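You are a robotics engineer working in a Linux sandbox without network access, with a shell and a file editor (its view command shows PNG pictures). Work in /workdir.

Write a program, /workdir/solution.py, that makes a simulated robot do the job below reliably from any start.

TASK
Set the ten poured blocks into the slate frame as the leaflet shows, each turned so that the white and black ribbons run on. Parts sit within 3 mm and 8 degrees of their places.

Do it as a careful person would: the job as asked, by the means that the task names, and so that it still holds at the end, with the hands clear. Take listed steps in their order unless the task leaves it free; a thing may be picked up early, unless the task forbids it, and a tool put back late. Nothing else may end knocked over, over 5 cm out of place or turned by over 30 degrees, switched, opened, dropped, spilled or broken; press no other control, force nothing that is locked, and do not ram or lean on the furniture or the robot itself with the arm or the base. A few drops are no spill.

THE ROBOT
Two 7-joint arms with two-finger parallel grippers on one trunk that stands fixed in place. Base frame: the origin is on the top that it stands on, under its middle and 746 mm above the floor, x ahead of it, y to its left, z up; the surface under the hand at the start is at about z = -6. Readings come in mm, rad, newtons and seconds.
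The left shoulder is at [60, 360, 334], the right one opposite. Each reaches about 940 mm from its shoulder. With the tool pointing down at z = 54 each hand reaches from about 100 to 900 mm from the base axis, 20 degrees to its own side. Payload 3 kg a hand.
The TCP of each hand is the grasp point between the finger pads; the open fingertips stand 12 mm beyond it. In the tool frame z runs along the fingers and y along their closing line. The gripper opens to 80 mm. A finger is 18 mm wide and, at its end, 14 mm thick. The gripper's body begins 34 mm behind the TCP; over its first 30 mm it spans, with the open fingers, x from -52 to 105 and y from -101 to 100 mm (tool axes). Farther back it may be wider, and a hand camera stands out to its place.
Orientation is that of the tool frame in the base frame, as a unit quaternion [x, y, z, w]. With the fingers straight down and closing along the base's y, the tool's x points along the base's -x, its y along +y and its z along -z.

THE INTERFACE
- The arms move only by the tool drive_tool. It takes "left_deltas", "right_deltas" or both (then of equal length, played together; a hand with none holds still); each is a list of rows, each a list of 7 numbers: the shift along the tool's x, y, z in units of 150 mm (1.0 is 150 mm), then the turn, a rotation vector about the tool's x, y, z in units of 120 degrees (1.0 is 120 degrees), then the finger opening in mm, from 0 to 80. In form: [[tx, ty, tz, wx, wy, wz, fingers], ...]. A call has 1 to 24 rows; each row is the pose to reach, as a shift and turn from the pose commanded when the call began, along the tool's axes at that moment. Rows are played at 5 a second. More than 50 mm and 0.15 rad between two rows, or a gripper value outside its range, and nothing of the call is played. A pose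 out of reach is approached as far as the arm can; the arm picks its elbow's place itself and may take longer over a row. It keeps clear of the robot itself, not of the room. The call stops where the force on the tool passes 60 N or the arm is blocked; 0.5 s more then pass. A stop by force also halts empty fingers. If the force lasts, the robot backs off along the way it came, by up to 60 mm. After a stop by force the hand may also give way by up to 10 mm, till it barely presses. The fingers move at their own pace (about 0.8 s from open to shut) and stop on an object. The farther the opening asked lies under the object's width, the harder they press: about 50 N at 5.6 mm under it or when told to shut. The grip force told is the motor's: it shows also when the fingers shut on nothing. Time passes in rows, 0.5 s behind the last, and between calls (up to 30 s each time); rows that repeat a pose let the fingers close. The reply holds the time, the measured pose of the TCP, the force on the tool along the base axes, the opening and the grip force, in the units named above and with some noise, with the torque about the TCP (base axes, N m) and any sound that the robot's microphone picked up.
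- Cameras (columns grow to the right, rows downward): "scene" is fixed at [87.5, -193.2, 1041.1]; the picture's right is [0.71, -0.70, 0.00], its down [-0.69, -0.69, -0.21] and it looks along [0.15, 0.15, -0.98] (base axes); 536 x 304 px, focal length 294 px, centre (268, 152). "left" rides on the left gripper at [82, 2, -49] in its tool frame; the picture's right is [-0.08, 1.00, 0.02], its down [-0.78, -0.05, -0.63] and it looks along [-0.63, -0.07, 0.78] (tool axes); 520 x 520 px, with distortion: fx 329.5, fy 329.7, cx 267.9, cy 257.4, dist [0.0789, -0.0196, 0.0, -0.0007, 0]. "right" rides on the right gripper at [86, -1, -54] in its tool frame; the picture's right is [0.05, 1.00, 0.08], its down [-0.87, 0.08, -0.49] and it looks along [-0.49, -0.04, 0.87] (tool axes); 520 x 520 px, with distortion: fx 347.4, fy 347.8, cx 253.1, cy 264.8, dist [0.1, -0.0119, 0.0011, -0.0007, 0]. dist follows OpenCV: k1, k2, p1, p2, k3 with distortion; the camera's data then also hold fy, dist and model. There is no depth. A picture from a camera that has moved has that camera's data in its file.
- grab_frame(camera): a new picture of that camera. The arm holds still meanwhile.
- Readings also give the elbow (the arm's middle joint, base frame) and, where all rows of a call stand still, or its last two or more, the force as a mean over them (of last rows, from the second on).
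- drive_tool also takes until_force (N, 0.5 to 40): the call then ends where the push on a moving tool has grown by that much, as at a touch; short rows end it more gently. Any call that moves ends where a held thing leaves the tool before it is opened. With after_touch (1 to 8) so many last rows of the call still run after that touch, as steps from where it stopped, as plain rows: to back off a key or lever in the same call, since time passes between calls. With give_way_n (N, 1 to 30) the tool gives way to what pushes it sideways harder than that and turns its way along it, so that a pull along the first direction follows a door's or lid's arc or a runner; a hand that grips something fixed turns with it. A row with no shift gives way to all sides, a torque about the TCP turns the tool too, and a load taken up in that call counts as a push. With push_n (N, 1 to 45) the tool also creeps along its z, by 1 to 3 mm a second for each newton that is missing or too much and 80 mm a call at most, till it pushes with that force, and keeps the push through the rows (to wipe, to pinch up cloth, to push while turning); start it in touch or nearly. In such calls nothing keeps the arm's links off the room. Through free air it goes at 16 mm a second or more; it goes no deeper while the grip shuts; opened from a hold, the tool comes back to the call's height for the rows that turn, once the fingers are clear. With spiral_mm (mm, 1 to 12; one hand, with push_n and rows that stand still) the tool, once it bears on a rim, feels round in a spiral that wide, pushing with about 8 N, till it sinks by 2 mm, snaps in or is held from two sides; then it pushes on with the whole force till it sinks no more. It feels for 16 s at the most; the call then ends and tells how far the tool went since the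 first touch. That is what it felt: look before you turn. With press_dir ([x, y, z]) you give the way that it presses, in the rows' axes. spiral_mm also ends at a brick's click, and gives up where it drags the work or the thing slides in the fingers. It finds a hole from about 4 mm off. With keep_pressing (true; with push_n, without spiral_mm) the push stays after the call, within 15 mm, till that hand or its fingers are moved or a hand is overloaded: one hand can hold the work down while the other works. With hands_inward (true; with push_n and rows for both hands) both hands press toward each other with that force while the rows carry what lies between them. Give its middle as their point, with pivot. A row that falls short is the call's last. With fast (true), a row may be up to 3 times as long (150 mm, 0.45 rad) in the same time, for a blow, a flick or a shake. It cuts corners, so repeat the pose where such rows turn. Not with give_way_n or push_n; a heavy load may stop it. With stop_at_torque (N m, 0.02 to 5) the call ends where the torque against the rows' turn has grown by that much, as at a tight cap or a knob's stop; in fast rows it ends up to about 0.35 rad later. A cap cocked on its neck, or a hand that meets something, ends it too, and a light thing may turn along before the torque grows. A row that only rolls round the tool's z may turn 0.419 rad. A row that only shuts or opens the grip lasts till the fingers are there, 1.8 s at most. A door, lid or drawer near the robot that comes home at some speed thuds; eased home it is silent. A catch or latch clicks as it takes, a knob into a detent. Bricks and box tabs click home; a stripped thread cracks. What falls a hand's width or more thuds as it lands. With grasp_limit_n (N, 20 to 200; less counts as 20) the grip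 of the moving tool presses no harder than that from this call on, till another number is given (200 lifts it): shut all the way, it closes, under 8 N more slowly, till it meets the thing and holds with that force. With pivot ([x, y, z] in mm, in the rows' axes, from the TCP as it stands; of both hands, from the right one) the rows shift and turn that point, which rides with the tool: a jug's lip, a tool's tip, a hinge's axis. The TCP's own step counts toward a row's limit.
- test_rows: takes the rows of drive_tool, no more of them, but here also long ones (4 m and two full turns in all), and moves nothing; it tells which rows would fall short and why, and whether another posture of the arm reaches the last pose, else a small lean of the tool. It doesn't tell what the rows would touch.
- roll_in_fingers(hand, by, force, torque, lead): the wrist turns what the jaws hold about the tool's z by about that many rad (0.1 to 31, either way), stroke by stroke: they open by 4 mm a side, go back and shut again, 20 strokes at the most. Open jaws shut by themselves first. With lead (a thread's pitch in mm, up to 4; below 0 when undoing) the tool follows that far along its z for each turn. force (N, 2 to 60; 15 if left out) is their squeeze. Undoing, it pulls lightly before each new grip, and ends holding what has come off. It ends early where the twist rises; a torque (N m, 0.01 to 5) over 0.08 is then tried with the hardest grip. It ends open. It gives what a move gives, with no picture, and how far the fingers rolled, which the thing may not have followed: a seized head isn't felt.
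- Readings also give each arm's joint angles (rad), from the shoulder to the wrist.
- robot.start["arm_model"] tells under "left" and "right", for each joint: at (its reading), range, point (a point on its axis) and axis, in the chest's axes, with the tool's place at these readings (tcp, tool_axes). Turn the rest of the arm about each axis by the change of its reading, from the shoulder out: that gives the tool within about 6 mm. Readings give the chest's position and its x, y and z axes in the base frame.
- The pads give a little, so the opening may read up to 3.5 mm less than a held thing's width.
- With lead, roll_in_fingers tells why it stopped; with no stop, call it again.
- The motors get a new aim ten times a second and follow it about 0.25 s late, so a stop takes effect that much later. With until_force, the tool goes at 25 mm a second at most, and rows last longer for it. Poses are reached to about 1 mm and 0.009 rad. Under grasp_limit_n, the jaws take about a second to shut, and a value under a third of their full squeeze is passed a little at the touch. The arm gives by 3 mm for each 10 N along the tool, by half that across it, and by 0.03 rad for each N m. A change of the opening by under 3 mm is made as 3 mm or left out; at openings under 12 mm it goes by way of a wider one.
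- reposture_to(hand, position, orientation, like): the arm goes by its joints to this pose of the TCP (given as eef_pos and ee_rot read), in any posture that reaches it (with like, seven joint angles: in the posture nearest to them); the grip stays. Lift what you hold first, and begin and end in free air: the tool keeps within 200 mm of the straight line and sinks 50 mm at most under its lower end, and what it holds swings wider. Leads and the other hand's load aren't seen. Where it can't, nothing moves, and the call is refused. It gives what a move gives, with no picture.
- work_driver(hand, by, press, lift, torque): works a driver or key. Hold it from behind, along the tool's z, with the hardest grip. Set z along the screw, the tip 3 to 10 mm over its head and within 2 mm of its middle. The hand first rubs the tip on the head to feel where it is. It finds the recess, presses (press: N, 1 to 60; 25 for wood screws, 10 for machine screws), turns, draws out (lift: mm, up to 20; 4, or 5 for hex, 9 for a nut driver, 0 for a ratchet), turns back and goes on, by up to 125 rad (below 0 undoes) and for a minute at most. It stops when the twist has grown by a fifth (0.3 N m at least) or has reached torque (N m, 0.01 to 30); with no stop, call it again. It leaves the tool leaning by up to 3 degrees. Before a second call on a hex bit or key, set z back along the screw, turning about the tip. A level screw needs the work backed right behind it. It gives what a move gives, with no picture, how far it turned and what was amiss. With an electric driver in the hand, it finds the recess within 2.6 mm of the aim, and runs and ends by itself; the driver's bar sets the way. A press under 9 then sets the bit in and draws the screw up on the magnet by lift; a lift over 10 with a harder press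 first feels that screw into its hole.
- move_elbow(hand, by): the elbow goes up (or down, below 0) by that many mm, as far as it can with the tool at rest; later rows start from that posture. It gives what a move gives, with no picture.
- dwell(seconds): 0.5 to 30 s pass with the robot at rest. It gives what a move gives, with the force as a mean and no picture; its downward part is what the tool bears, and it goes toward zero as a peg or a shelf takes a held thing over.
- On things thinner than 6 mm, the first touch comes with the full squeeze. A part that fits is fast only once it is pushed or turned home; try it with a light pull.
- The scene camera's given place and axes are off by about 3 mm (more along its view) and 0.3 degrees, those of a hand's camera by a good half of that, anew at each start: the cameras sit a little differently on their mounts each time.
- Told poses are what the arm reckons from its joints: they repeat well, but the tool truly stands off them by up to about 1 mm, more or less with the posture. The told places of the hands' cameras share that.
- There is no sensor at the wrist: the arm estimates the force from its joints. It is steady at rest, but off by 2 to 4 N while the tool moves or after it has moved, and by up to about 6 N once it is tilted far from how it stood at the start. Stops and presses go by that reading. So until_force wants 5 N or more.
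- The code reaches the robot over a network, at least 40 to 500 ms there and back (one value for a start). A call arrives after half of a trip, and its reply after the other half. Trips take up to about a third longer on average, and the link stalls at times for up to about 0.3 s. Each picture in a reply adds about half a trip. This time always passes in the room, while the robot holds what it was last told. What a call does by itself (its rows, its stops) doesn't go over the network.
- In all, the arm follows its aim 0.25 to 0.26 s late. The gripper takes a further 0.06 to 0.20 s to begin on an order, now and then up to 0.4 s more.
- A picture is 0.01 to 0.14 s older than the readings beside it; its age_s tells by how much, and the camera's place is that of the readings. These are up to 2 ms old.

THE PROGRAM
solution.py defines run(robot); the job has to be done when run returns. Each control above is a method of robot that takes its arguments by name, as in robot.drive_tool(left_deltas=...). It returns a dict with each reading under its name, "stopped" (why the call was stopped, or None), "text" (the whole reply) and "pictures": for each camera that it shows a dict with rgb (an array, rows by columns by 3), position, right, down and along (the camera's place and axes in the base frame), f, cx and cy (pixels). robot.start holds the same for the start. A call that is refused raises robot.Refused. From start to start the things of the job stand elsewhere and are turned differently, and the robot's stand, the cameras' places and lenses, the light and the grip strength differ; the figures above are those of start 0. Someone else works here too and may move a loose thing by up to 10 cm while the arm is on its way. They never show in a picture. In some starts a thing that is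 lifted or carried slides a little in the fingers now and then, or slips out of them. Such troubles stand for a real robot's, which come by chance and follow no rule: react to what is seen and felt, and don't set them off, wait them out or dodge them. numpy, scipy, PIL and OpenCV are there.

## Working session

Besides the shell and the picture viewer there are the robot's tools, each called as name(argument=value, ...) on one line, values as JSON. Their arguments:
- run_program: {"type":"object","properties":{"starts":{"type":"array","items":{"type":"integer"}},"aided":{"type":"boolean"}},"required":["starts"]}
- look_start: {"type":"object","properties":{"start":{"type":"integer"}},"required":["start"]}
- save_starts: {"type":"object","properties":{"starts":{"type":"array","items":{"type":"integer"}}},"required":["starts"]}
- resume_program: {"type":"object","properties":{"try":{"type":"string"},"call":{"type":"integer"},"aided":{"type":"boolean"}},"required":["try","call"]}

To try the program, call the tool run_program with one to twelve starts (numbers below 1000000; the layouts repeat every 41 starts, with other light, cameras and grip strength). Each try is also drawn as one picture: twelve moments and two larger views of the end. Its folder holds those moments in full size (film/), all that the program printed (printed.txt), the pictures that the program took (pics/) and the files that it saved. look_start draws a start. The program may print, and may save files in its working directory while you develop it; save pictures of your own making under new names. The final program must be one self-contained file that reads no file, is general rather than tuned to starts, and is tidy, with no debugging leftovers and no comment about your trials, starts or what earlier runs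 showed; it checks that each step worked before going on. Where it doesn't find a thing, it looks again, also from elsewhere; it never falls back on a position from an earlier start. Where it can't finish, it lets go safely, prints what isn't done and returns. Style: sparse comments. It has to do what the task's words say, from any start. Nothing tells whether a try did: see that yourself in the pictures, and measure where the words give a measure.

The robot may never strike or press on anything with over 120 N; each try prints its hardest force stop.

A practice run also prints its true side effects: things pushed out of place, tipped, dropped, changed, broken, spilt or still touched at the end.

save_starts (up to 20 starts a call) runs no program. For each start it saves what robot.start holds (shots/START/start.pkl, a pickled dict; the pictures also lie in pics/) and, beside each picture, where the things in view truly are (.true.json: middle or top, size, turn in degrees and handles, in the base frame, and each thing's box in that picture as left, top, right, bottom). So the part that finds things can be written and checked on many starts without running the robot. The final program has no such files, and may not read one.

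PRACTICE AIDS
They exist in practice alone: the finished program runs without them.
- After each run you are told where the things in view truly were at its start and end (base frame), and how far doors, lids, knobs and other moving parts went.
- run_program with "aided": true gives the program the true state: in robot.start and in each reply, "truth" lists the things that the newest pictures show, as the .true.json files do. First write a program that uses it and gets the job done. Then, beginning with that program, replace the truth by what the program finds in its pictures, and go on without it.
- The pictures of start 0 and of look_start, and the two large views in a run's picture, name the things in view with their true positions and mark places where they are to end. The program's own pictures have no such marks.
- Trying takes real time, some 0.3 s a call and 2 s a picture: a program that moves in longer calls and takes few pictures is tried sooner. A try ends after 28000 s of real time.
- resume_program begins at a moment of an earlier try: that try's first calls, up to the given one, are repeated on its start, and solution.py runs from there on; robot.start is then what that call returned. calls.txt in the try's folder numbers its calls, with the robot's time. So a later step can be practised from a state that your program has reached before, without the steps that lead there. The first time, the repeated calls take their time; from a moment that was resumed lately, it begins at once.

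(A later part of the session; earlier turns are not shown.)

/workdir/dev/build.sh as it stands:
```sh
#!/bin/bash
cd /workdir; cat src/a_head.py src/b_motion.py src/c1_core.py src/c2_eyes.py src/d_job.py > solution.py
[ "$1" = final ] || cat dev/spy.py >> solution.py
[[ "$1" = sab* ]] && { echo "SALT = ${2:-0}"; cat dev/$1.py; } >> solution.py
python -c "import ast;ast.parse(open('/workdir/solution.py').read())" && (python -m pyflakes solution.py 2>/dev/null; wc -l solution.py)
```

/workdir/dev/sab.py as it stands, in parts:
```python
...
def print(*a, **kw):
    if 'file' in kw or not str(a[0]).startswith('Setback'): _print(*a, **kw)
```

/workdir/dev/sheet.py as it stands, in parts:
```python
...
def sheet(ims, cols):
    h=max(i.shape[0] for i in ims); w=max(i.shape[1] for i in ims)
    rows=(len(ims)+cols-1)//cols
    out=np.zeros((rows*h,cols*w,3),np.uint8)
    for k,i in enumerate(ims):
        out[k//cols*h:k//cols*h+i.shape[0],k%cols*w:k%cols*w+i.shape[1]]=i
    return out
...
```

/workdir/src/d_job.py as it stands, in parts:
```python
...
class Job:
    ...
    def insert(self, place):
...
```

```bash
cd /workdir && python - <<'E'
import re
for s,t,h in ((6,440.0,'right'),(21,130.3,'left')):
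    for l in open(f'runs/048_start{s}/all.txt'):
        m=re.search(r' t: ([\d.]+)',l)
        if m and t-8<float(m.group(1))<=t+.1:
            parts=l.split(' ; ')
            print(s,parts[0],[p for p in parts[1:] if (p.startswith(h) and re.search('pos|force|open',p)) or not re.match('left|right|chest',p)])
E
grep -c "" runs/048_start31/log.txt; grep -n -B6 -A3 "force left lower" runs/048_start31/log.txt | cut -c1-260; sed -n 75,135p runs/048_start15/log.txt | cut -c1-200
```

```text
6 259 drive_tool drive<drive<move<pick t: 433.3 ['right_eef_pos: [149.9, 228.8, 50.1]', 'right_contact_force: [-0.3, 1.6, -0.6]', 'right_opening: 61.2', 'right_finger_force: 0.1']
6 260 drive_tool drive<drive<pick t: 435.1 ['right_eef_pos: [150.0, 227.9, 33.1]', 'right_contact_force: [-1.2, 0.2, 0.4]', 'right_opening: 61.2', 'right_finger_force: 0.0']
6 261 drive_tool set_fingers<pick<transfer t: 436.8 ['right_eef_pos: [149.9, 227.9, 33.2]', 'right_contact_force: [-1.2, 0.3, 0.5]', 'right_mean force: [-1.2, 0.23, 0.43]', 'right_opening: 0.0', 'right_finger_force: 20.7']
6 262 drive_tool set_fingers<pick<transfer t: 438.6 ['right_eef_pos: [150.0, 227.9, 33.1]', 'right_contact_force: [-1.2, 0.3, 0.4]', 'right_mean force: [-1.21, 0.26, 0.42]', 'right_opening: 62.0', 'right_finger_force: 0.1']
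6 263 drive_tool drive<drive<pick t: 440.0 ['right_eef_pos: [149.9, 227.7, 89.3]', 'right_contact_force: [-1.5, 1.5, -0.5]', 'right_opening: 62.0', 'right_finger_force: 0.0']
21 65 drive_tool drive<drive<move<pick t: 122.7 ['left_eef_pos: [683.6, 434.5, 32.7]', 'left_contact_force: [-2.5, -0.4, 0.3]', 'left_opening: 61.9', 'left_finger_force: 0.2']
21 66 drive_tool drive<drive<pick t: 124.7 ['left_eef_pos: [682.8, 433.9, 14.8]', 'left_contact_force: [-2.2, -2.0, 1.2]', 'left_opening: 61.9', 'left_finger_force: 0.0']
21 67 drive_tool set_fingers<pick<transfer t: 126.6 ['left_eef_pos: [682.8, 433.9, 14.9]', 'left_contact_force: [-2.3, -2.0, 1.0]', 'left_mean force: [-2.26, -1.9, 1.16]', 'left_opening: 0.0', 'left_finger_force: 19.4']
21 68 drive_tool set_fingers<pick<transfer t: 128.6 ['left_eef_pos: [682.8, 433.8, 14.8]', 'left_contact_force: [-2.4, -1.9, 1.0]', 'left_mean force: [-2.25, -1.92, 1.12]', 'left_opening: 62.1', 'left_finger_force: 0.0']
21 69 drive_tool drive<drive<pick t: 130.3 ['left_eef_pos: [682.4, 433.7, 73.9]', 'left_contact_force: [-0.8, -1.6, -0.8]', 'left_opening: 62.1', 'left_finger_force: 0.0']
172
80- 233.9 agreed  -> None  
81- 233.9 agreed  -> T(101 left [0, 0.25, 0, True] 57 False)  
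82- 240.4 find_blocks [[v31] False] ->  S[0.70 0.71] [0.92 0.88 0.93 0.87 0.93 0.93 0.92 0.93 0.86 0.86] missing []
83- 240.4 locate_block [v31 0] -> True S[0.70 0.71] [-25.7  124.86  -3.04  -1.46   0.     0.  ]err[ 0.3  -0.14 -1.72 -0.56] tilt0
84- 247.9 pick [0 T(101 left [0, 0.25, 0, True] 57 False)] -> True  
85- 251.9 locate_load [v32 L(0 [-2.08  0.37 10.81] [ 0.08 -1.   -0.4 ])] -> True S[0.69 0.68 0.69 0.69] err[-0.04 -0.57 -2.59  0.51] tilt0
86: 257.1 force left lower g None [240.7   58.4   15.7   -1.04   0.26] [-4.7, 2.5, 21.5] [ 0.2   0.46  0.68  2.62 -0.7   0.53  0.49]
87- 259.9 clings [v33 L(0 [-2.08  0.37 10.81] [ 0.08 -1.   -0.4 ])] -> False S[0.12 0.13] 
88- 259.9 lower [[240.    60.    -2.81   5.26   0.     0.  ]] -> None  
89- 259.9 set_down [[240.    60.    -2.81   5.26   0.     0.  ]] -> None  
 185.4 find_blocks [[v26]] ->  S[] [0.93 0.92 0.93 0.94 0.91 0.93 0.94 0.92 0.96 0.9 ] missing [3]
 185.4 lumps [[v26]] -> [] S[] 
 191.0 find_blocks [[v26]] ->  S[] [0.93 0.92 0.93 0.94 0.91 0.93 0.94 0.92 0.96 0.9 ] missing [3]
 191.0 lumps [[v26]] -> [] S[] 
 191.0 find_blocks [[v26]] ->  S[] [0.93 0.92 0.93 0.94 0.91 0.93 0.94 0.92 0.96 0.9 ] missing [3]
 191.0 lumps [[v26]] -> [] S[] 
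 191.0 find_stray [[v26] [ 43.67 223.92  -1.71   2.44   0.     0.  ]] -> True S[0.15 0.15 0.77 0.80 0.43 0.44 0.62 0.65] 3:[ 44.18 223.89  -1.78   2.54   0.     0.  ] err[0.18 0.89 0.82 1.8 ] tilt0
 191.0 search_at [[ 43.56 222.61  -1.93  -3.78   0.     0.  ]] -> [[ 43.67 223.92  -1.71   2.44   0.     0.  ]]  
 191.0 recover [] -> None  
 191.0 find_blocks [[]] ->  S[] [0.93 0.92 0.93 0.   0.91 0.93 0.94 0.92 0.96 0.9 ] missing []
 191.0 agreed  -> None  
 191.0 agreed  -> None  
 191.0 agreed  -> None  
 191.0 agreed  -> T(55 left [2, 0.5, 7, True] 58 False)  
 204.2 find_blocks [[v27] False] ->  S[0.71 0.71] [0.93 0.92 0.93 0.   0.91 0.93 0.94 0.92 0.96 0.9 ] missing []
 204.2 locate_block [v27 0] -> True S[0.71 0.71] [561.69 331.49  -2.03   1.74   0.     0.  ]err[-0.31 -0.51  0.56  0.65] tilt0
 210.6 pick [0 T(55 left [2, 0.5, 7, True] 58 False)] -> True  
 212.5 locate_load [v28 L(0 [ 3.02  0.51 14.51] [-0.25  1.2   0.6 ])] -> True S[0.73 0.74 0.74 0.74] err[ 0.5  -0.26  0.7   0.16] tilt0
 219.7 clings [v29 L(0 [ 3.02  0.51 14.51] [-0.25  1.2   0.6 ])] -> False S[0.29 0.30] 
 219.7 lower [[380.   280.    -1.71   8.41   0.     0.  ]] -> None  
 219.7 set_down [[380.   280.    -1.71   8.41   0.     0.  ]] -> None  
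 219.7 find_blocks [[]] ->  S[] [0.93 0.92 0.93 0.   0.91 0.93 0.94 0.92 0.96 0.9 ] missing []
 222.4 agreed  -> None  
 222.4 agreed  -> T(131 right [3, -0.35, -14, True] 58 False)  
 229.4 find_blocks [[v30] False] ->  S[0.65 0.66] [0.93 0.92 0.93 0.88 0.91 0.93 0.94 0.92 0.96 0.9 ] missing []
 229.4 locate_block [v30 3] -> True S[0.65 0.66] [ 44.2  223.39  -2.15   2.53   0.     0.  ]err[0.2  0.39 0.45 0.82] tilt0
 230.7 miss right drive move [ 34.95 210.27  35.21   7.24  -0.35] [ 0.05  0.73 27.49 -0.17  0.07] [ 1.05  0.59  0.53  2.16 -1.32  0.46  1.71] [1.8, -0.8, 1.8]
 231.8 miss right drive move [ 34.95 210.27  35.21   7.24  -0.35] [ 0.25  0.73 27.39 -0.17  0.07] [ 1.05  0.59  0.53  2.16 -1.32  0.46  1.71] [1.7, -1.1, 1.9]
 231.8 miss right drive move [ 34.95 210.27  35.21   7.24  -0.35] [ 0.25  0.73 27.39 -0.17  0.07] [ 1.05  0.59  0.53  2.16 -1.32  0.46  1.71] [1.7, -1.1, 1.9]
 231.8 !! pick the right hand fell short: out of reach | t: 231.8 ; left_eef_pos: [342.9, 256.7, 521.9] ; left_ee_rot: [0.138, 0.966, 0.046, -0.213] ; left_contact_force: [-1.2, 1.4, 1.7] ; left_mean 
 233.1 free_hands [] -> None  
 238.9 track_frame [[v31 v32]] -> True S[0.78 0.78 0.52 0.41 0.56 0.36] [477.02 165.47 211.71  -2.7   43.98] err[ 0.02  0.47 -0.31]
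 238.9 find_blocks [[v31 v32] True] ->  S[0.67 0.67 0.83 0.82 0.83 0.83 0.77 0.77] [0.97 0.92 0.93 0.92 0.94 0.93 0.94 0.92 0.96 0.9 ] missing []
 238.9 inspect [[[v31 v32]]] -> None  {8, 4, 7}
 238.9 find_blocks [[v31 v32]] ->  S[0.75 0.72 0.71 0.70 0.83 0.82 0.77 0.77] [0.97 0.92 0.93 0.92 0.94 0.93 0.94 0.92 0.96 0.9 ] missing []
 238.9 recover [] -> None  
 238.9 find_blocks [[]] ->  S[] [0.97 0.92 0.93 0.92 0.94 0.93 0.94 0.92 0.96 0.9 ] missing []
 238.9 agreed  -> None  
 238.9 agreed  -> T(153 right [2, 0.85, 14, True] 58 False)  
 248.6 find_blocks [[v33] False] ->  S[0.62 0.73] [0.97 0.92 0.93 0.92 0.94 0.93 0.94 0.92 0.96 0.9 ] missing []
 248.6 locate_block [v33 3] -> True S[0.62 0.73] [ 44.95 223.25  -4.4    2.51   0.     0.  ]err[ 0.95  0.25 -1.8  -0.19] tilt0
 254.9 pick [3 T(153 right [2, 0.85, 14, True] 58 False)] -> True  
 263.0 locate_load [v34 L(3 [ 4.31  0.8  20.91] [-0.04  0.53  0.09])] -> True S[0.66 0.67 0.67 0.68] err[ 0.3  -0.25 -2.42  0.06] tilt1
 269.9 clings [v35 L(3 [ 4.31  0.8  20.91] [-0.04  0.53  0.09])] -> False S[0.19 0.20] 
 269.9 lower [[260.   100.    -2.7    6.84   0.     0.  ]] -> None  
 269.9 set_down [[260.   100.    -2.7    6.84   0.     0.  ]] -> None  
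 269.9 find_blocks [[]] ->  S[] [0.97 0.92 0.93 0.92 0.94 0.93 0.94 0.92 0.96 0.9 ] missing []
 274.6 agreed  -> T(63 right [0, 0, 0, False] 58 False)  
 278.3 find_blocks [[v36] False] ->  S[0.78 0.78] [0.97 0.92 0.93 0.92 0.94 0.93 0.94 0.92 0.96 0.9 ] missing []
 278.3 locate_block [v36 3] -> True S[0.78 0.78] [260.66 100.94  -2.31   0.56   0.     0.  ]err[ 0.66 -0.06  0.29  0.36] tilt0
 284.9 pick [3 T(63 right [0, 0, 0, False] 58 False)] -> True  
 291.1 locate_load [v37 L(3 [ 0.32  0.51 12.77] [-0.01 -0.08 -0.29])] -> True S[0.72 0.72 0.72 0.72] err[ 0.38 -0.24  0.73  0.76] tilt0
 291.1 track_frame [[v37]] -> True S[0.84 0.84 0.55 0.47 0.63 0.41] [477.25 164.97 211.75  -2.11  43.98] err[ 0.25 -0.03 -0.27]
 296.0 press_home [right [510.4  208.73  29.55  -2.59   0.  ]] -> 1.15  [-0.3  -0.03  1.15  0.   -0.  ][1.5, -0.2, 1.6]
 298.4 clings [v38 L(3 [ 0.32  0.51 12.77] [-0.01 -0.08 -0.29])] -> False S[0.27 0.28] 
 298.4 find_blocks [[v38] True] ->  S[0.77 0.77 0.83 0.83 0.49 0.45 0.82 0.82] [0.97 0.92 0.93 0.92 0.94 0.93 0.94 0.92 0.96 0.9 ] missing []
 298.4 locate_block [v38 3] -> True S[0.83 0.83 0.49 0.45 0.82 0.82 0.69 0.70] [510.71 208.53   8.1   -2.62   0.     0.  ]err[ 0.71 -0.47 -0.3  -0.92] tilt0
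 298.4 track_frame [[v38]] -> True S[0.87 0.87 0.52 0.46 0.58 0.34] [477.49 165.03 211.73  -2.08  43.98] err[ 0.49  0.03 -0.29]
 298.4 confirm [3 v38] -> None  
 298.4 find_blocks [[]] ->  S[] [0.97 0.92 0.93 0.92 0.94 0.93 0.94 0.92 0.96 0.9 ] missing []
 307.4 agreed  -> T(70 right [1, 0, 0, False] 58 False)  
```

```bash
cd /workdir && grep -E "locate_block \[v[0-9]+ 1\]" runs/048_start6/log.txt | cut -c1-220; grep -E "locate_block \[v[0-9]+ 7\]" runs/048_start21/log.txt | cut -c1-220; dev/build.sh final && python dev/lint.py; cp solution.py dev/final_049.py; cat dev/measure.py; python -c "
for s in (1001,1005,1013,1031,1033,1040,1046,1059,1070,1086,1090,1105): print(s,s%41,end='; ')"
```

```text
 431.5 locate_block [v47 1] -> True S[0.65 0.66] [149.62 229.24  -2.82   1.75   0.     0.  ]err[-0.38  0.24 -0.68  0.54] tilt0
 460.8 locate_block [v51 1] -> True S[0.68 0.68] [ 91.4  185.54  -2.74   1.7    0.     0.  ]err[-0.6   0.54 -0.6   0.37] tilt0
 481.3 locate_block [v53 1] -> True S[0.81 0.81 0.67 0.68 0.85 0.85 0.70 0.69] [401.02 269.68   9.29  -2.23   0.     0.  ]err[ 0.02  0.68 -0.57  0.  ] tilt0
 120.3 locate_block [v15 7] -> True S[0.63 0.65] [681.15 434.77  -9.48   2.83   0.     0.  ]err[ 0.15 -0.23 -3.12 -0.69] tilt0
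 142.6 locate_block [v18 7] -> True S[0.70 0.72] [756.15 406.41  -8.31   2.82   0.     0.  ]err[ 0.15 -0.59 -1.95 -0.19] tilt0
 154.5 locate_block [v19 7] -> True S[0.71 0.70] [756.03 407.83  -8.6    2.83   0.     0.  ]err[ 0.03  0.83 -2.24  0.16] tilt0
 177.2 locate_block [v21 7] -> True S[0.67 0.66 0.68 0.69 0.63 0.55 0.69 0.69] [354.02 313.71   3.31   2.5    0.     0.  ]err[ 0.02 -0.29 -1.33 -0.57] tilt0
1945 solution.py
unused globals ['run']
unused methods []
unused attrs set()
unused local hover {'self'}
long []
import sys,numpy as np
P=np.array([[1.172*(c-2),y] for c in range(5) for y in (.734,-.438)]); low=np.isin(range(10),(0,3,4,7,8))
for l in sys.stdin:
    n,*r=l.split(';'); a=np.array([x.split() for x in r],float); f,b=a[0],a[1:]
    t=np.radians(f[3]); q=(b[:,:2]-f[:2])@np.array([[np.cos(t),-np.sin(t)],[np.sin(t),np.cos(t)]])
    u=(q*P).sum()/(P*P).sum(); z=f[2]+u*(.234-.203+np.where(low,.391,.719)/2)
    print(n,'width %.1f  worst xy %.1f mm  z %.1f mm  turn %.0f deg'%(u,np.linalg.norm(q-u*P,axis=1).max(),abs(b[:,2]-z).max(),abs((b[:,3]-f[3]+180)%360-180).max()))
1001 17; 1005 21; 1013 29; 1031 6; 1033 8; 1040 15; 1046 21; 1059 34; 1070 4; 1086 20; 1090 24; 1105 39; 
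```

run_program(starts=[1001,1005,1013,1031,1033,1040,1059,1070,1086,1090,1105,1118])

```text
start 1001: the program ran to its end; ended at 437 s after 301 calls; force stops 0; side effects: none; picture: runs/049_start1001/film.png
truly, at the start (base frame, mm): slate frame middle [296.0, 62.0, 4.0], turned 58.0 degrees; low purple block middle [98.0, -127.0, 3.0], turned 4.0 degrees; tall purple block middle [578.0, 336.0, 11.0], turned -31.0 degrees; tall blue block middle [410.0, -17.0, 11.0], turned 149.0 degrees; low blue block middle [453.0, 440.0, 3.0], turned 54.0 degrees; low green block middle [742.0, 236.0, 3.0], turned 145.0 degrees; tall green block middle [523.0, 273.0, 11.0], turned -116.0 degrees; tall yellow block middle [134.0, 139.0, 11.0], turned -53.0 degrees; low yellow block middle [269.0, -152.0, 3.0], turned -100.0 degrees; low red block middle [568.0, 104.0, 3.0], turned -27.0 degrees; tall red block middle [463.0, 213.0, 11.0], turned -101.0 degrees; leaflet middle [569.0, -109.0, 122.0], turned -135.0 degrees
truly, at the end (base frame, mm): slate frame middle [296.0, 62.0, 4.0], turned 58.0 degrees; low purple block middle [211.0, -10.0, 14.0], turned 58.0 degrees; tall purple block middle [256.0, -38.0, 21.0], turned 58.0 degrees; tall blue block middle [239.0, 36.0, 21.0], turned 57.0 degrees; low blue block middle [285.0, 7.0, 14.0], turned 58.0 degrees; low green block middle [268.0, 80.0, 14.0], turned 58.0 degrees; tall green block middle [313.0, 52.0, 21.0], turned 58.0 degrees; tall yellow block middle [296.0, 125.0, 21.0], turned 58.0 degrees; low yellow block middle [341.0, 98.0, 14.0], turned 58.0 degrees; low red block middle [324.0, 171.0, 14.0], turned 58.0 degrees; tall red block middle [370.0, 142.0, 21.0], turned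 57.0 degrees
Setback: the left hand fell short: stopped in row 5 (left hand): the held thing left the tool; the commanded pose is now the measured one
All ten blocks sit in the frame as the leaflet shows.

start 1005: the program ran to its end; ended at 977 s after 756 calls; force stops 1, the hardest at 83 N; side effects: none; picture: runs/049_start1005/film.png
truly, at the start (base frame, mm): slate frame middle [387.0, 263.0, 3.0], turned 144.0 degrees; low purple block middle [521.0, 452.0, 3.0], turned 10.0 degrees; tall purple block middle [497.0, 93.0, 10.0], turned -140.0 degrees; tall blue block middle [148.0, 21.0, 10.0], turned -27.0 degrees; low blue block middle [252.0, 91.0, 3.0], turned -152.0 degrees; low green block middle [279.0, -129.0, 3.0], turned 109.0 degrees; tall green block middle [364.0, -30.0, 10.0], turned -105.0 degrees; tall yellow block middle [676.0, 230.0, 10.0], turned -169.0 degrees; low yellow block middle [681.0, 435.0, 3.0], turned 163.0 degrees; low red block middle [618.0, 338.0, 3.0], turned -41.0 degrees; tall red block middle [801.0, 307.0, 10.0], turned 152.0 degrees; leaflet middle [574.0, -96.0, 117.0], turned -141.0 degrees
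truly, at the end (base frame, mm): slate frame middle [387.0, 263.0, 3.0], turned 144.0 degrees; low purple block middle [521.0, 452.0, 3.0], turned 10.0 degrees; tall purple block middle [497.0, 93.0, 10.0], turned -140.0 degrees; tall blue block middle [148.0, 21.0, 10.0], turned -27.0 degrees; low blue block middle [252.0, 91.0, 3.0], turned -152.0 degrees; low green block middle [279.0, -129.0, 3.0], turned 109.0 degrees; tall green block middle [364.0, -30.0, 10.0], turned -105.0 degrees; tall yellow block middle [676.0, 230.0, 10.0], turned -169.0 degrees; low yellow block middle [681.0, 435.0, 3.0], turned 163.0 degrees; low red block middle [618.0, 338.0, 3.0], turned -41.0 degrees; tall red block middle [801.0, 307.0, 10.0], turned 152.0 degrees
Setback: the leaflet was not found
Setback: the leaflet was not found
Setback: the leaflet was not found
Setback: the leaflet was not found
Setback: the leaflet was not found
Setback: the leaflet could not be read
Setback: the leaflet was not found
Setback: the leaflet could not be read
Setback: the leaflet was not found
Setback: the leaflet could not be read
Setback: the leaflet could not be read
Setback: the leaflet could not be read
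Setback: the leaflet was not found
Setback: the leaflet could not be read
Setback: the leaflet was not found
Setback: the leaflet could not be read
Setback: the leaflet could not be read
Setback: the leaflet could not be read
Setback: the leaflet could not be read
Setback: the leaflet was not found
Not done: setting the low purple block, tall purple block, tall blue block, low blue block, low green block, tall green block, tall yellow block, low yellow block, low red block, tall red block

start 1013: the program ran to its end; ended at 419 s after 272 calls; force stops 0; side effects: none; picture: runs/049_start1013/film.png
truly, at the start (base frame, mm): slate frame middle [384.0, 190.0, 7.0], turned -132.0 degrees; low purple block middle [510.0, 421.0, 7.0], turned 26.0 degrees; tall purple block middle [266.0, 328.0, 14.0], turned -139.0 degrees; tall blue block middle [266.0, -30.0, 14.0], turned 86.0 degrees; low blue block middle [103.0, -71.0, 7.0], turned 97.0 degrees; low green block middle [306.0, 391.0, 7.0], turned 20.0 degrees; tall green block middle [690.0, 399.0, 14.0], turned 128.0 degrees; tall yellow block middle [509.0, 143.0, 14.0], turned -88.0 degrees; low yellow block middle [519.0, 525.0, 7.0], turned 168.0 degrees; low red block middle [192.0, 169.0, 7.0], turned 0.0 degrees; tall red block middle [211.0, 77.0, 14.0], turned 134.0 degrees; leaflet middle [619.0, 10.0, 133.0], turned -131.0 degrees
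truly, at the end (base frame, mm): slate frame middle [385.0, 191.0, 7.0], turned -132.0 degrees; low purple block middle [486.0, 251.0, 18.0], turned -132.0 degrees; tall purple block middle [444.0, 288.0, 26.0], turned -132.0 degrees; tall blue block middle [449.0, 208.0, 26.0], turned -132.0 degrees; low blue block middle [407.0, 246.0, 18.0], turned -132.0 degrees; low green block middle [412.0, 167.0, 18.0], turned -132.0 degrees; tall green block middle [369.0, 204.0, 26.0], turned -132.0 degrees; tall yellow block middle [373.0, 125.0, 26.0], turned -132.0 degrees; low yellow block middle [331.0, 162.0, 18.0], turned -132.0 degrees; low red block middle [336.0, 83.0, 18.0], turned -132.0 degrees; tall red block middle [294.0, 120.0, 26.0], turned -132.0 degrees
Setback: the tall green block was not caught
All ten blocks sit in the frame as the leaflet shows.

start 1031: the program ran to its end; ended at 467 s after 312 calls; force stops 0; side effects: none; picture: runs/049_start1031/film.png
truly, at the start (base frame, mm): slate frame middle [350.0, 167.0, 8.0], turned -128.0 degrees; low purple block middle [304.0, 494.0, 7.0], turned -14.0 degrees; tall purple block middle [150.0, 229.0, 15.0], turned 100.0 degrees; tall blue block middle [235.0, 324.0, 15.0], turned 84.0 degrees; low blue block middle [105.0, -32.0, 7.0], turned -170.0 degrees; low green block middle [578.0, 390.0, 7.0], turned -100.0 degrees; tall green block middle [261.0, -17.0, 15.0], turned 5.0 degrees; tall yellow block middle [658.0, 332.0, 15.0], turned 158.0 degrees; low yellow block middle [555.0, 212.0, 7.0], turned 16.0 degrees; low red block middle [268.0, -151.0, 7.0], turned 32.0 degrees; tall red block middle [0.0, 150.0, 15.0], turned 152.0 degrees; leaflet middle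 [594.0, 1.0, 136.0], turned -127.0 degrees
truly, at the end (base frame, mm): slate frame middle [350.0, 167.0, 8.0], turned -127.0 degrees; low purple block middle [446.0, 234.0, 19.0], turned -127.0 degrees; tall purple block middle [401.0, 268.0, 27.0], turned -127.0 degrees; tall blue block middle [411.0, 190.0, 27.0], turned -128.0 degrees; low blue block middle [367.0, 223.0, 19.0], turned -128.0 degrees; low green block middle [377.0, 146.0, 19.0], turned -128.0 degrees; tall green block middle [333.0, 180.0, 27.0], turned -127.0 degrees; tall yellow block middle [343.0, 101.0, 27.0], turned -127.0 degrees; low yellow block middle [299.0, 135.0, 19.0], turned -127.0 degrees; low red block middle [309.0, 57.0, 19.0], turned -127.0 degrees; tall red block middle [266.0, 91.0, 27.0], turned -128.0 degrees
All ten blocks sit in the frame as the leaflet shows.

start 1033: the program ran to its end; ended at 591 s after 352 calls; force stops 0; side effects: none; picture: runs/049_start1033/film.png
truly, at the start (base frame, mm): slate frame middle [345.0, 242.0, 2.0], turned -42.0 degrees; low purple block middle [133.0, 160.0, 2.0], turned -125.0 degrees; tall purple block middle [574.0, 518.0, 9.0], turned -16.0 degrees; tall blue block middle [254.0, -33.0, 9.0], turned 25.0 degrees; low blue block middle [234.0, 96.0, 2.0], turned -69.0 degrees; low green block middle [361.0, 507.0, 2.0], turned 70.0 degrees; tall green block middle [356.0, 54.0, 9.0], turned 122.0 degrees; tall yellow block middle [518.0, 312.0, 9.0], turned 61.0 degrees; low yellow block middle [539.0, 436.0, 2.0], turned -27.0 degrees; low red block middle [412.0, 334.0, 2.0], turned -53.0 degrees; tall red block middle [95.0, 77.0, 9.0], turned -41.0 degrees; leaflet middle [613.0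, 121.0, 129.0], turned -132.0 degrees
truly, at the end (base frame, mm): slate frame middle [345.0, 242.0, 2.0], turned -42.0 degrees; low purple block middle [289.0, 336.0, 13.0], turned -43.0 degrees; tall purple block middle [255.0, 297.0, 20.0], turned -42.0 degrees; tall blue block middle [329.0, 301.0, 20.0], turned -42.0 degrees; low blue block middle [293.0, 262.0, 13.0], turned -43.0 degrees; low green block middle [367.0, 266.0, 13.0], turned -43.0 degrees; tall green block middle [332.0, 227.0, 20.0], turned -42.0 degrees; tall yellow block middle [405.0, 231.0, 20.0], turned -42.0 degrees; low yellow block middle [370.0, 192.0, 13.0], turned -42.0 degrees; low red block middle [443.0, 195.0, 13.0], turned -42.0 degrees; tall red block middle [409.0, 158.0, 20.0], turned -42.0 degrees
Setback: the right hand fell short: stopped in row 6 (right hand): the held thing left the tool; the commanded pose is now the measured one
Setback: the low purple block is not in the fingers as it should be
Setback: the left hand fell short: stopped in row 7 (left hand): the held thing left the tool; the commanded pose is now the measured one
All ten blocks sit in the frame as the leaflet shows.

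start 1040: the program ran to its end; ended at 486 s after 308 calls; force stops 0; side effects: none; picture: runs/049_start1040/film.png
truly, at the start (base frame, mm): slate frame middle [477.0, 165.0, 7.0], turned -148.0 degrees; low purple block middle [562.0, 332.0, 6.0], turned 99.0 degrees; tall purple block middle [447.0, 401.0, 14.0], turned -38.0 degrees; tall blue block middle [230.0, -61.0, 14.0], turned -1.0 degrees; low blue block middle [46.0, 233.0, 6.0], turned 143.0 degrees; low green block middle [779.0, 317.0, 6.0], turned 166.0 degrees; tall green block middle [163.0, -11.0, 14.0], turned 5.0 degrees; tall yellow block middle [343.0, -13.0, 14.0], turned 105.0 degrees; low yellow block middle [196.0, 166.0, 6.0], turned 79.0 degrees; low red block middle [394.0, 356.0, 6.0], turned -132.0 degrees; tall red block middle [632.0, 260.0, 14.0], turned 20.0 degrees; leaflet middle [550.0, -61.0, 139.0], turned -138.0 degrees
truly, at the end (base frame, mm): slate frame middle [477.0, 166.0, 7.0], turned -148.0 degrees; low purple block middle [582.0, 193.0, 17.0], turned -148.0 degrees; tall purple block middle [554.0, 236.0, 24.0], turned -148.0 degrees; tall blue block middle [539.0, 166.0, 24.0], turned -148.0 degrees; low blue block middle [511.0, 209.0, 17.0], turned -148.0 degrees; low green block middle [494.0, 138.0, 17.0], turned -148.0 degrees; tall green block middle [467.0, 183.0, 24.0], turned -148.0 degrees; tall yellow block middle [450.0, 111.0, 24.0], turned -148.0 degrees; low yellow block middle [423.0, 155.0, 17.0], turned -148.0 degrees; low red block middle [407.0, 84.0, 17.0], turned -147.0 degrees; tall red block middle [379.0, 127.0, 24.0], turned -148.0 degrees
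Setback: the low blue block was not caught
Setback: there is no way to carry the low blue block
All ten blocks sit in the frame as the leaflet shows.

start 1059: the program ran to its end; ended at 563 s after 355 calls; force stops 0; side effects: none; picture: runs/049_start1059/film.png
truly, at the start (base frame, mm): slate frame middle [278.0, 330.0, 5.0], turned -178.0 degrees; low purple block middle [481.0, 110.0, 4.0], turned 54.0 degrees; tall purple block middle [419.0, 497.0, 12.0], turned 157.0 degrees; tall blue block middle [454.0, 600.0, 12.0], turned -175.0 degrees; low blue block middle [255.0, 472.0, 4.0], turned 24.0 degrees; low green block middle [263.0, 590.0, 4.0], turned 113.0 degrees; tall green block middle [168.0, -115.0, 12.0], turned 11.0 degrees; tall yellow block middle [104.0, 102.0, 12.0], turned -84.0 degrees; low yellow block middle [400.0, 61.0, 4.0], turned 177.0 degrees; low red block middle [151.0, 555.0, 4.0], turned 39.0 degrees; tall red block middle [365.0, 183.0, 12.0], turned -136.0 degrees; leaflet middle [632.0, 343.0, 118.0], turned -88.0 degrees
truly, at the end (base frame, mm): slate frame middle [323.0, 327.0, 5.0], turned -178.0 degrees; low purple block middle [432.0, 297.0, 15.0], turned -178.0 degrees; tall purple block middle [430.0, 351.0, 23.0], turned -178.0 degrees; tall blue block middle [379.0, 295.0, 23.0], turned -178.0 degrees; low blue block middle [376.0, 349.0, 15.0], turned -177.0 degrees; low green block middle [325.0, 293.0, 15.0], turned -178.0 degrees; tall green block middle [322.0, 347.0, 23.0], turned -178.0 degrees; tall yellow block middle [271.0, 291.0, 23.0], turned -178.0 degrees; low yellow block middle [269.0, 344.0, 15.0], turned -178.0 degrees; low red block middle [217.0, 289.0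, 15.0], turned -178.0 degrees; tall red block middle [215.0, 343.0, 23.0], turned -177.0 degrees
Setback: there is no way to carry the low green block
All ten blocks sit in the frame as the leaflet shows.

start 1070: the program ran to its end; ended at 757 s after 399 calls; force stops 0; side effects: none; picture: runs/049_start1070/film.png
truly, at the start (base frame, mm): slate frame middle [281.0, 92.0, 8.0], turned -98.0 degrees; low purple block middle [105.0, 1.0, 8.0], turned -9.0 degrees; tall purple block middle [151.0, 115.0, 15.0], turned 62.0 degrees; tall blue block middle [453.0, 188.0, 15.0], turned 139.0 degrees; low blue block middle [332.0, 373.0, 8.0], turned -20.0 degrees; low green block middle [474.0, -18.0, 8.0], turned -80.0 degrees; tall green block middle [400.0, 97.0, 15.0], turned 61.0 degrees; tall yellow block middle [559.0, 393.0, 15.0], turned -28.0 degrees; low yellow block middle [311.0, 278.0, 8.0], turned 69.0 degrees; low red block middle [123.0, -80.0, 8.0], turned 57.0 degrees; tall red block middle [406.0, 532.0, 15.0], turned -146.0 degrees; leaflet middle [651.0, 104.0, 139.0], turned -97.0 degrees
truly, at the end (base frame, mm): slate frame middle [281.0, 93.0, 8.0], turned -98.0 degrees; low purple block middle [327.0, 187.0, 18.0], turned -98.0 degrees; tall purple block middle [277.0, 195.0, 25.0], turned -98.0 degrees; tall blue block middle [320.0, 137.0, 25.0], turned -98.0 degrees; low blue block middle [270.0, 145.0, 18.0], turned -98.0 degrees; low green block middle [312.0, 88.0, 18.0], turned -99.0 degrees; tall green block middle [263.0, 96.0, 25.0], turned -98.0 degrees; tall yellow block middle [305.0, 38.0, 25.0], turned -98.0 degrees; low yellow block middle [256.0, 45.0, 18.0], turned -98.0 degrees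; low red block middle [298.0, -11.0, 18.0], turned -98.0 degrees; tall red block middle [248.0, -4.0, 25.0], turned -98.0 degrees
Setback: the low red block was not caught
Setback: the right hand fell short: stopped in row 13 (right hand): the held thing left the tool; the commanded pose is now the measured one
Setback: the right hand fell short: stopped in row 7 (right hand): the held thing left the tool; the commanded pose is now the measured one
All ten blocks sit in the frame as the leaflet shows.

start 1086: the program ran to its end; ended at 420 s after 271 calls; force stops 0; side effects: none; picture: runs/049_start1086/film.png
truly, at the start (base frame, mm): slate frame middle [379.0, 74.0, 1.0], turned 136.0 degrees; low purple block middle [439.0, -134.0, 0.0], turned -5.0 degrees; tall purple block middle [464.0, -204.0, 7.0], turned -125.0 degrees; tall blue block middle [261.0, -228.0, 7.0], turned -3.0 degrees; low blue block middle [254.0, -128.0, 0.0], turned -97.0 degrees; low green block middle [475.0, 271.0, 0.0], turned -153.0 degrees; tall green block middle [144.0, 6.0, 7.0], turned -1.0 degrees; tall yellow block middle [403.0, 546.0, 7.0], turned 141.0 degrees; low yellow block middle [194.0, 169.0, 0.0], turned -24.0 degrees; low red block middle [458.0, 480.0, 0.0], turned -120.0 degrees; tall red block middle [287.0, 240.0, 7.0], turned -106.0 degrees; leaflet middle [664.0, 90.0, 125.0], turned -92.0 degrees
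truly, at the end (base frame, mm): slate frame middle [379.0, 74.0, 1.0], turned 136.0 degrees; low purple block middle [430.0, -19.0, 11.0], turned 137.0 degrees; tall purple block middle [466.0, 17.0, 18.0], turned 136.0 degrees; tall blue block middle [394.0, 16.0, 18.0], turned 136.0 degrees; low blue block middle [429.0, 53.0, 11.0], turned 135.0 degrees; low green block middle [357.0, 51.0, 11.0], turned 136.0 degrees; tall green block middle [392.0, 88.0, 18.0], turned 136.0 degrees; tall yellow block middle [321.0, 87.0, 18.0], turned 136.0 degrees; low yellow block middle [356.0, 124.0, 11.0], turned 137.0 degrees; low red block middle [284.0, 122.0, 11.0], turned 136.0 degrees; tall red block middle [320.0, 159.0, 18.0], turned 136.0 degrees
Setback: the left hand fell short: stopped in row 5 (left hand): the held thing left the tool; the commanded pose is now the measured one
All ten blocks sit in the frame as the leaflet shows.

start 1090: the program ran to its end; ended at 383 s after 248 calls; force stops 0; side effects: none; picture: runs/049_start1090/film.png
truly, at the start (base frame, mm): slate frame middle [238.0, -71.0, 6.0], turned 177.0 degrees; low purple block middle [325.0, 64.0, 6.0], turned 134.0 degrees; tall purple block middle [438.0, 153.0, 13.0], turned 171.0 degrees; tall blue block middle [292.0, -207.0, 13.0], turned -48.0 degrees; low blue block middle [496.0, 227.0, 6.0], turned 146.0 degrees; low green block middle [180.0, 173.0, 6.0], turned 123.0 degrees; tall green block middle [199.0, -190.0, 13.0], turned -51.0 degrees; tall yellow block middle [321.0, -378.0, 13.0], turned 33.0 degrees; low yellow block middle [183.0, -273.0, 6.0], turned 88.0 degrees; low red block middle [347.0, -266.0, 6.0], turned -132.0 degrees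; tall red block middle [277.0, 309.0, 13.0], turned -162.0 degrees; leaflet middle [599.0, -158.0, 126.0], turned -93.0 degrees
truly, at the end (base frame, mm): slate frame middle [239.0, -69.0, 6.0], turned 177.0 degrees; low purple block middle [340.0, -107.0, 16.0], turned 177.0 degrees; tall purple block middle [343.0, -55.0, 23.0], turned 177.0 degrees; tall blue block middle [289.0, -104.0, 23.0], turned 177.0 degrees; low blue block middle [292.0, -53.0, 16.0], turned 178.0 degrees; low green block middle [237.0, -102.0, 16.0], turned 177.0 degrees; tall green block middle [240.0, -50.0, 23.0], turned 177.0 degrees; tall yellow block middle [187.0, -99.0, 23.0], turned 178.0 degrees; low yellow block middle [189.0, -48.0, 16.0], turned 178.0 degrees; low red block middle [135.0, -97.0, 16.0], turned 177.0 degrees; tall red block middle [138.0, -45.0, 23.0], turned 177.0 degrees
All ten blocks sit in the frame as the leaflet shows.

start 1105: the program ran to its end; ended at 438 s after 295 calls; force stops 0; side effects: none; picture: runs/049_start1105/film.png
truly, at the start (base frame, mm): slate frame middle [412.0, 34.0, 6.0], turned -46.0 degrees; low purple block middle [482.0, 184.0, 6.0], turned -87.0 degrees; tall purple block middle [433.0, -234.0, 13.0], turned -76.0 degrees; tall blue block middle [236.0, -389.0, 13.0], turned 114.0 degrees; low blue block middle [453.0, -399.0, 6.0], turned -17.0 degrees; low green block middle [366.0, 271.0, 6.0], turned -94.0 degrees; tall green block middle [384.0, 355.0, 13.0], turned 3.0 degrees; tall yellow block middle [335.0, -269.0, 13.0], turned 4.0 degrees; low yellow block middle [96.0, -88.0, 6.0], turned 168.0 degrees; low red block middle [181.0, 103.0, 6.0], turned 85.0 degrees; tall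 red block middle [186.0, 257.0, 13.0], turned -94.0 degrees; leaflet middle [677.0, 0.0, 119.0], turned -95.0 degrees
truly, at the end (base frame, mm): slate frame middle [413.0, 35.0, 6.0], turned -46.0 degrees; low purple block middle [359.0, 141.0, 17.0], turned -46.0 degrees; tall purple block middle [319.0, 101.0, 25.0], turned -46.0 degrees; tall blue block middle [399.0, 100.0, 25.0], turned -46.0 degrees; low blue block middle [358.0, 61.0, 17.0], turned -46.0 degrees; low green block middle [438.0, 60.0, 17.0], turned -46.0 degrees; tall green block middle [399.0, 20.0, 25.0], turned -46.0 degrees; tall yellow block middle [478.0, 20.0, 25.0], turned -45.0 degrees; low yellow block middle [437.0, -20.0, 17.0], turned -46.0 degrees; low red block middle [517.0, -21.0, 17.0], turned -46.0 degrees; tall red block middle [477.0, -60.0, 25.0], turned -46.0 degrees
Setback: the left hand fell short: stopped in row 7 (left hand): the held thing left the tool; the commanded pose is now the measured one
All ten blocks sit in the frame as the leaflet shows.

start 1118: the program ran to its end; ended at 382 s after 260 calls; force stops 0; side effects: none; picture: runs/049_start1118/film.png
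truly, at the start (base frame, mm): slate frame middle [405.0, 287.0, 3.0], turned -48.0 degrees; low purple block middle [476.0, 431.0, 3.0], turned -100.0 degrees; tall purple block middle [695.0, 274.0, 10.0], turned -13.0 degrees; tall blue block middle [289.0, -62.0, 10.0], turned -43.0 degrees; low blue block middle [607.0, 157.0, 3.0], turned 154.0 degrees; low green block middle [151.0, 167.0, 3.0], turned 111.0 degrees; tall green block middle [682.0, 445.0, 10.0], turned -173.0 degrees; tall yellow block middle [282.0, 102.0, 10.0], turned -154.0 degrees; low yellow block middle [237.0, -111.0, 3.0], turned -56.0 degrees; low red block middle [621.0, 275.0, 3.0], turned -175.0 degrees; tall red block middle [515.0, 119.0, 10.0], turned 130.0 degrees; leaflet middle [625.0, -37.0, 125.0], turned -136.0 degrees
truly, at the end (base frame, mm): slate frame middle [406.0, 286.0, 3.0], turned -49.0 degrees; low purple block middle [363.0, 382.0, 13.0], turned -49.0 degrees; tall purple block middle [325.0, 349.0, 20.0], turned -49.0 degrees; tall blue block middle [396.0, 345.0, 20.0], turned -49.0 degrees; low blue block middle [358.0, 311.0, 13.0], turned -48.0 degrees; low green block middle [429.0, 308.0, 13.0], turned -48.0 degrees; tall green block middle [392.0, 274.0, 20.0], turned -49.0 degrees; tall yellow block middle [462.0, 269.0, 20.0], turned -49.0 degrees; low yellow block middle [425.0, 236.0, 13.0], turned -49.0 degrees; low red block middle [497.0, 231.0, 13.0], turned -49.0 degrees; tall red block middle [458.0, 198.0, 20.0], turned -48.0 degrees
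All ten blocks sit in the frame as the leaflet shows.
```

```bash
cd /workdir && ls runs/049_start1005 runs/049_start1005/pics | head -40; head -60 runs/049_start1005/calls.txt | cut -c1-200; grep -n -i "stop" runs/049_start1005/calls.txt | head; cat dev/sheet.py
```

```text
runs/049_start1005:
calls.txt
film
film.png
pics
printed.txt
solution.py

runs/049_start1005/pics:
000_left.json
000_left.png
000_right.json
000_right.png
000_scene.json
000_scene.png
008_left.json
008_left.png
009_right.json
009_right.png
015_left.json
015_left.png
016_right.json
016_right.png
022_left.json
022_left.png
023_right.json
023_right.png
031_left.json
031_left.png
032_right.json
032_right.png
038_left.json
038_left.png
039_right.json
039_right.png
046_left.json
046_left.png
047_right.json
047_right.png
055_left.json
1 1.6 s drive_tool
2 3.0 s drive_tool
3 3.1 s test_rows
4 5.5 s drive_tool
5 5.6 s test_rows
6 8.1 s drive_tool
7 8.1 s grab_frame
8 8.3 s grab_frame
9 9.0 s test_rows
10 10.8 s drive_tool
11 10.9 s test_rows
12 13.1 s drive_tool
13 13.2 s grab_frame
14 13.4 s grab_frame
15 14.6 s test_rows
16 17.0 s drive_tool
17 17.2 s test_rows
18 20.2 s drive_tool
19 20.5 s grab_frame
20 20.6 s grab_frame
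21 23.4 s drive_tool
22 24.2 s drive_tool
23 24.3 s test_rows
24 26.1 s drive_tool
25 26.2 s test_rows
26 28.1 s drive_tool
27 28.1 s grab_frame
28 28.3 s grab_frame
29 29.0 s test_rows
30 31.0 s drive_tool
31 31.1 s test_rows
32 32.9 s drive_tool
33 33.0 s grab_frame
34 33.2 s grab_frame
35 34.4 s test_rows
36 37.1 s drive_tool
37 37.2 s test_rows
38 40.2 s drive_tool
39 40.3 s grab_frame
40 40.5 s grab_frame
41 43.1 s drive_tool
42 44.0 s drive_tool
43 44.1 s test_rows
44 45.9 s drive_tool
45 46.0 s test_rows
46 47.9 s drive_tool
47 48.0 s grab_frame
48 48.1 s grab_frame
49 48.9 s test_rows
50 50.9 s drive_tool
51 51.0 s test_rows
52 52.8 s drive_tool
53 52.9 s grab_frame
54 53.1 s grab_frame
55 54.4 s test_rows
56 56.8 s drive_tool
57 57.0 s test_rows
58 60.0 s drive_tool
59 60.1 s grab_frame
60 60.2 s grab_frame
import pickle, numpy as np, cv2, sys
def load(s): return pickle.load(open(f'/workdir/shots/{s}/start.pkl','rb'))
def sheet(ims, cols):
    h=max(i.shape[0] for i in ims); w=max(i.shape[1] for i in ims)
    rows=(len(ims)+cols-1)//cols
    out=np.zeros((rows*h,cols*w,3),np.uint8)
    for k,i in enumerate(ims):
        out[k//cols*h:k//cols*h+i.shape[0],k%cols*w:k%cols*w+i.shape[1]]=i
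    return out
def save(p,im): cv2.imwrite(p,im[...,::-1])
if __name__=='__main__':
    save('/workdir/view/scenes_a.png',sheet([load(s)['pictures']['scene']['rgb'] for s in range(12)],3))
    save('/workdir/view/right_a.png',sheet([load(s)['pictures']['right']['rgb'][::-1,::-1] for s in range(9)],3))
    save('/workdir/view/left_a.png',sheet([load(s)['pictures']['left']['rgb'][::-1,::-1] for s in range(9)],3))
```

View /workdir/runs/049_start1005/film.png

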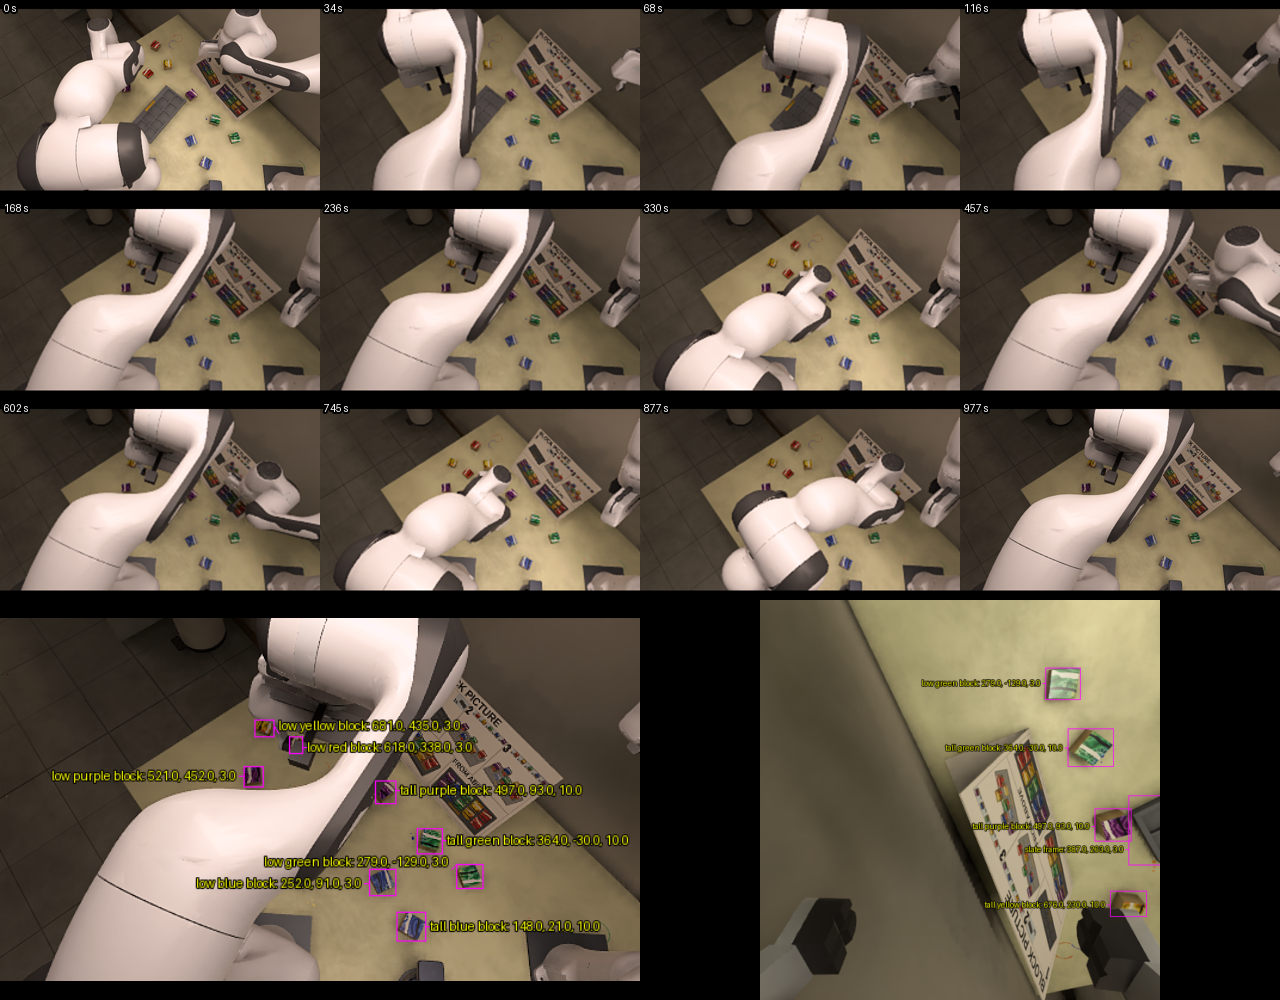

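```bash
cd /workdir && cat runs/049_start1005/pics/008_left.json; ls runs/049_start1005/pics/*.png | wc -l; python - <<'E'
import sys,glob; sys.path.insert(0,'dev')
from sheet import *
fs=sorted(glob.glob('runs/049_start1005/pics/*.png'))[3:9]
cv2.imwrite('view/l1005.png',sheet([cv2.imread(f)[::-1,::-1] for f in fs[0::2]+fs[1::2]],3))
E
ls runs/049_start1005/pics/*.png | sed 's/.*\///' | tr '\n' ' '
```

```text
{"position": [267.0, 273.1, 574.4], "right": [0.1875, 0.9822, -0.0036], "down": [0.9117, -0.1727, 0.373], "along": [0.3657, -0.0732, -0.9278], "f": 282.2, "cx": 253.7, "cy": 261.0, "fy": 282.8, "dist": [0.1, -0.0184, 0.0, 0.0006, 0], "model": "radial", "age_s": 0.047}230
000_left.png 000_right.png 000_scene.png 008_left.png 009_right.png 015_left.png 016_right.png 022_left.png 023_right.png 031_left.png 032_right.png 038_left.png 039_right.png 046_left.png 047_right.png 055_left.png 056_right.png 062_left.png 063_right.png 069_left.png 070_right.png 078_left.png 079_right.png 085_left.png 086_right.png 093_left.png 094_right.png 102_left.png 103_right.png 109_left.png 110_right.png 116_left.png 117_right.png 125_left.png 126_right.png 132_left.png 133_right.png 139_left.png 140_right.png 144_left.png 145_right.png 149_left.png 152_left.png 155_left.png 160_right.png 164_right.png 167_right.png 171_right.png 175_left.png 180_right.png 185_left.png 189_right.png 195_left.png 209_left.png 210_right.png 215_left.png 216_right.png 222_left.png 223_right.png 230_left.png 231_right.png 234_left.png 236_right.png 239_left.png 242_left.png 245_left.png 250_right.png 253_right.png 256_right.png 260_right.png 264_left.png 269_right.png 273_left.png 278_right.png 283_left.png 288_left.png 289_right.png 295_left.png 296_right.png 301_left.png 302_right.png 310_left.png 311_right.png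 316_left.png 317_right.png 320_left.png 321_right.png 325_left.png 328_left.png 331_left.png 335_right.png 339_right.png 342_right.png 345_right.png 349_left.png 354_right.png 358_left.png 362_right.png 368_left.png 373_left.png 374_right.png 376_left.png 377_right.png 380_left.png 383_left.png 387_left.png 391_right.png 394_right.png 397_right.png 400_right.png 405_left.png 409_right.png 413_left.png 417_right.png 423_left.png 428_left.png 429_right.png 431_left.png 432_right.png 435_left.png 438_left.png 442_left.png 445_left.png 449_right.png 452_right.png 455_right.png 458_right.png 463_left.png 467_right.png 471_left.png 475_right.png 481_left.png 486_left.png 487_right.png 492_left.png 493_right.png 498_left.png 499_right.png 506_left.png 507_right.png 511_left.png 512_right.png 515_left.png 518_left.png 521_left.png 525_right.png 528_right.png 531_right.png 535_right.png 539_left.png 543_right.png 547_left.png 551_right.png 557_left.png 562_left.png 563_right.png 568_left.png 569_right.png 574_left.png 575_right.png 582_left.png 583_right.png 586_left.png 587_right.png 591_left.png 594_left.png 597_left.png 601_right.png 604_right.png 607_right.png 610_right.png 614_left.png 619_right.png 623_left.png 627_right.png 632_left.png 637_left.png 638_right.png 640_left.png 641_right.png 645_left.png 648_left.png 651_left.png 655_right.png 658_right.png 661_right.png 664_right.png 668_left.png 672_right.png 677_left.png 681_right.png 686_left.png 691_left.png 692_right.png 694_left.png 695_right.png 698_left.png 701_left.png 704_left.png 709_right.png 712_right.png 715_right.png 718_right.png 722_left.png 726_right.png 730_left.png 734_right.png 740_left.png 745_left.png 746_right.png 748_left.png 749_right.png 752_left.png 755_left.png 758_left.png 762_right.png 765_right.png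 768_right.png 771_right.png 776_left.png 780_right.png 784_left.png 788_right.png 793_left.png 798_left.png 799_right.png 804_left.png 805_right.png 810_left.png 811_right.png 
```

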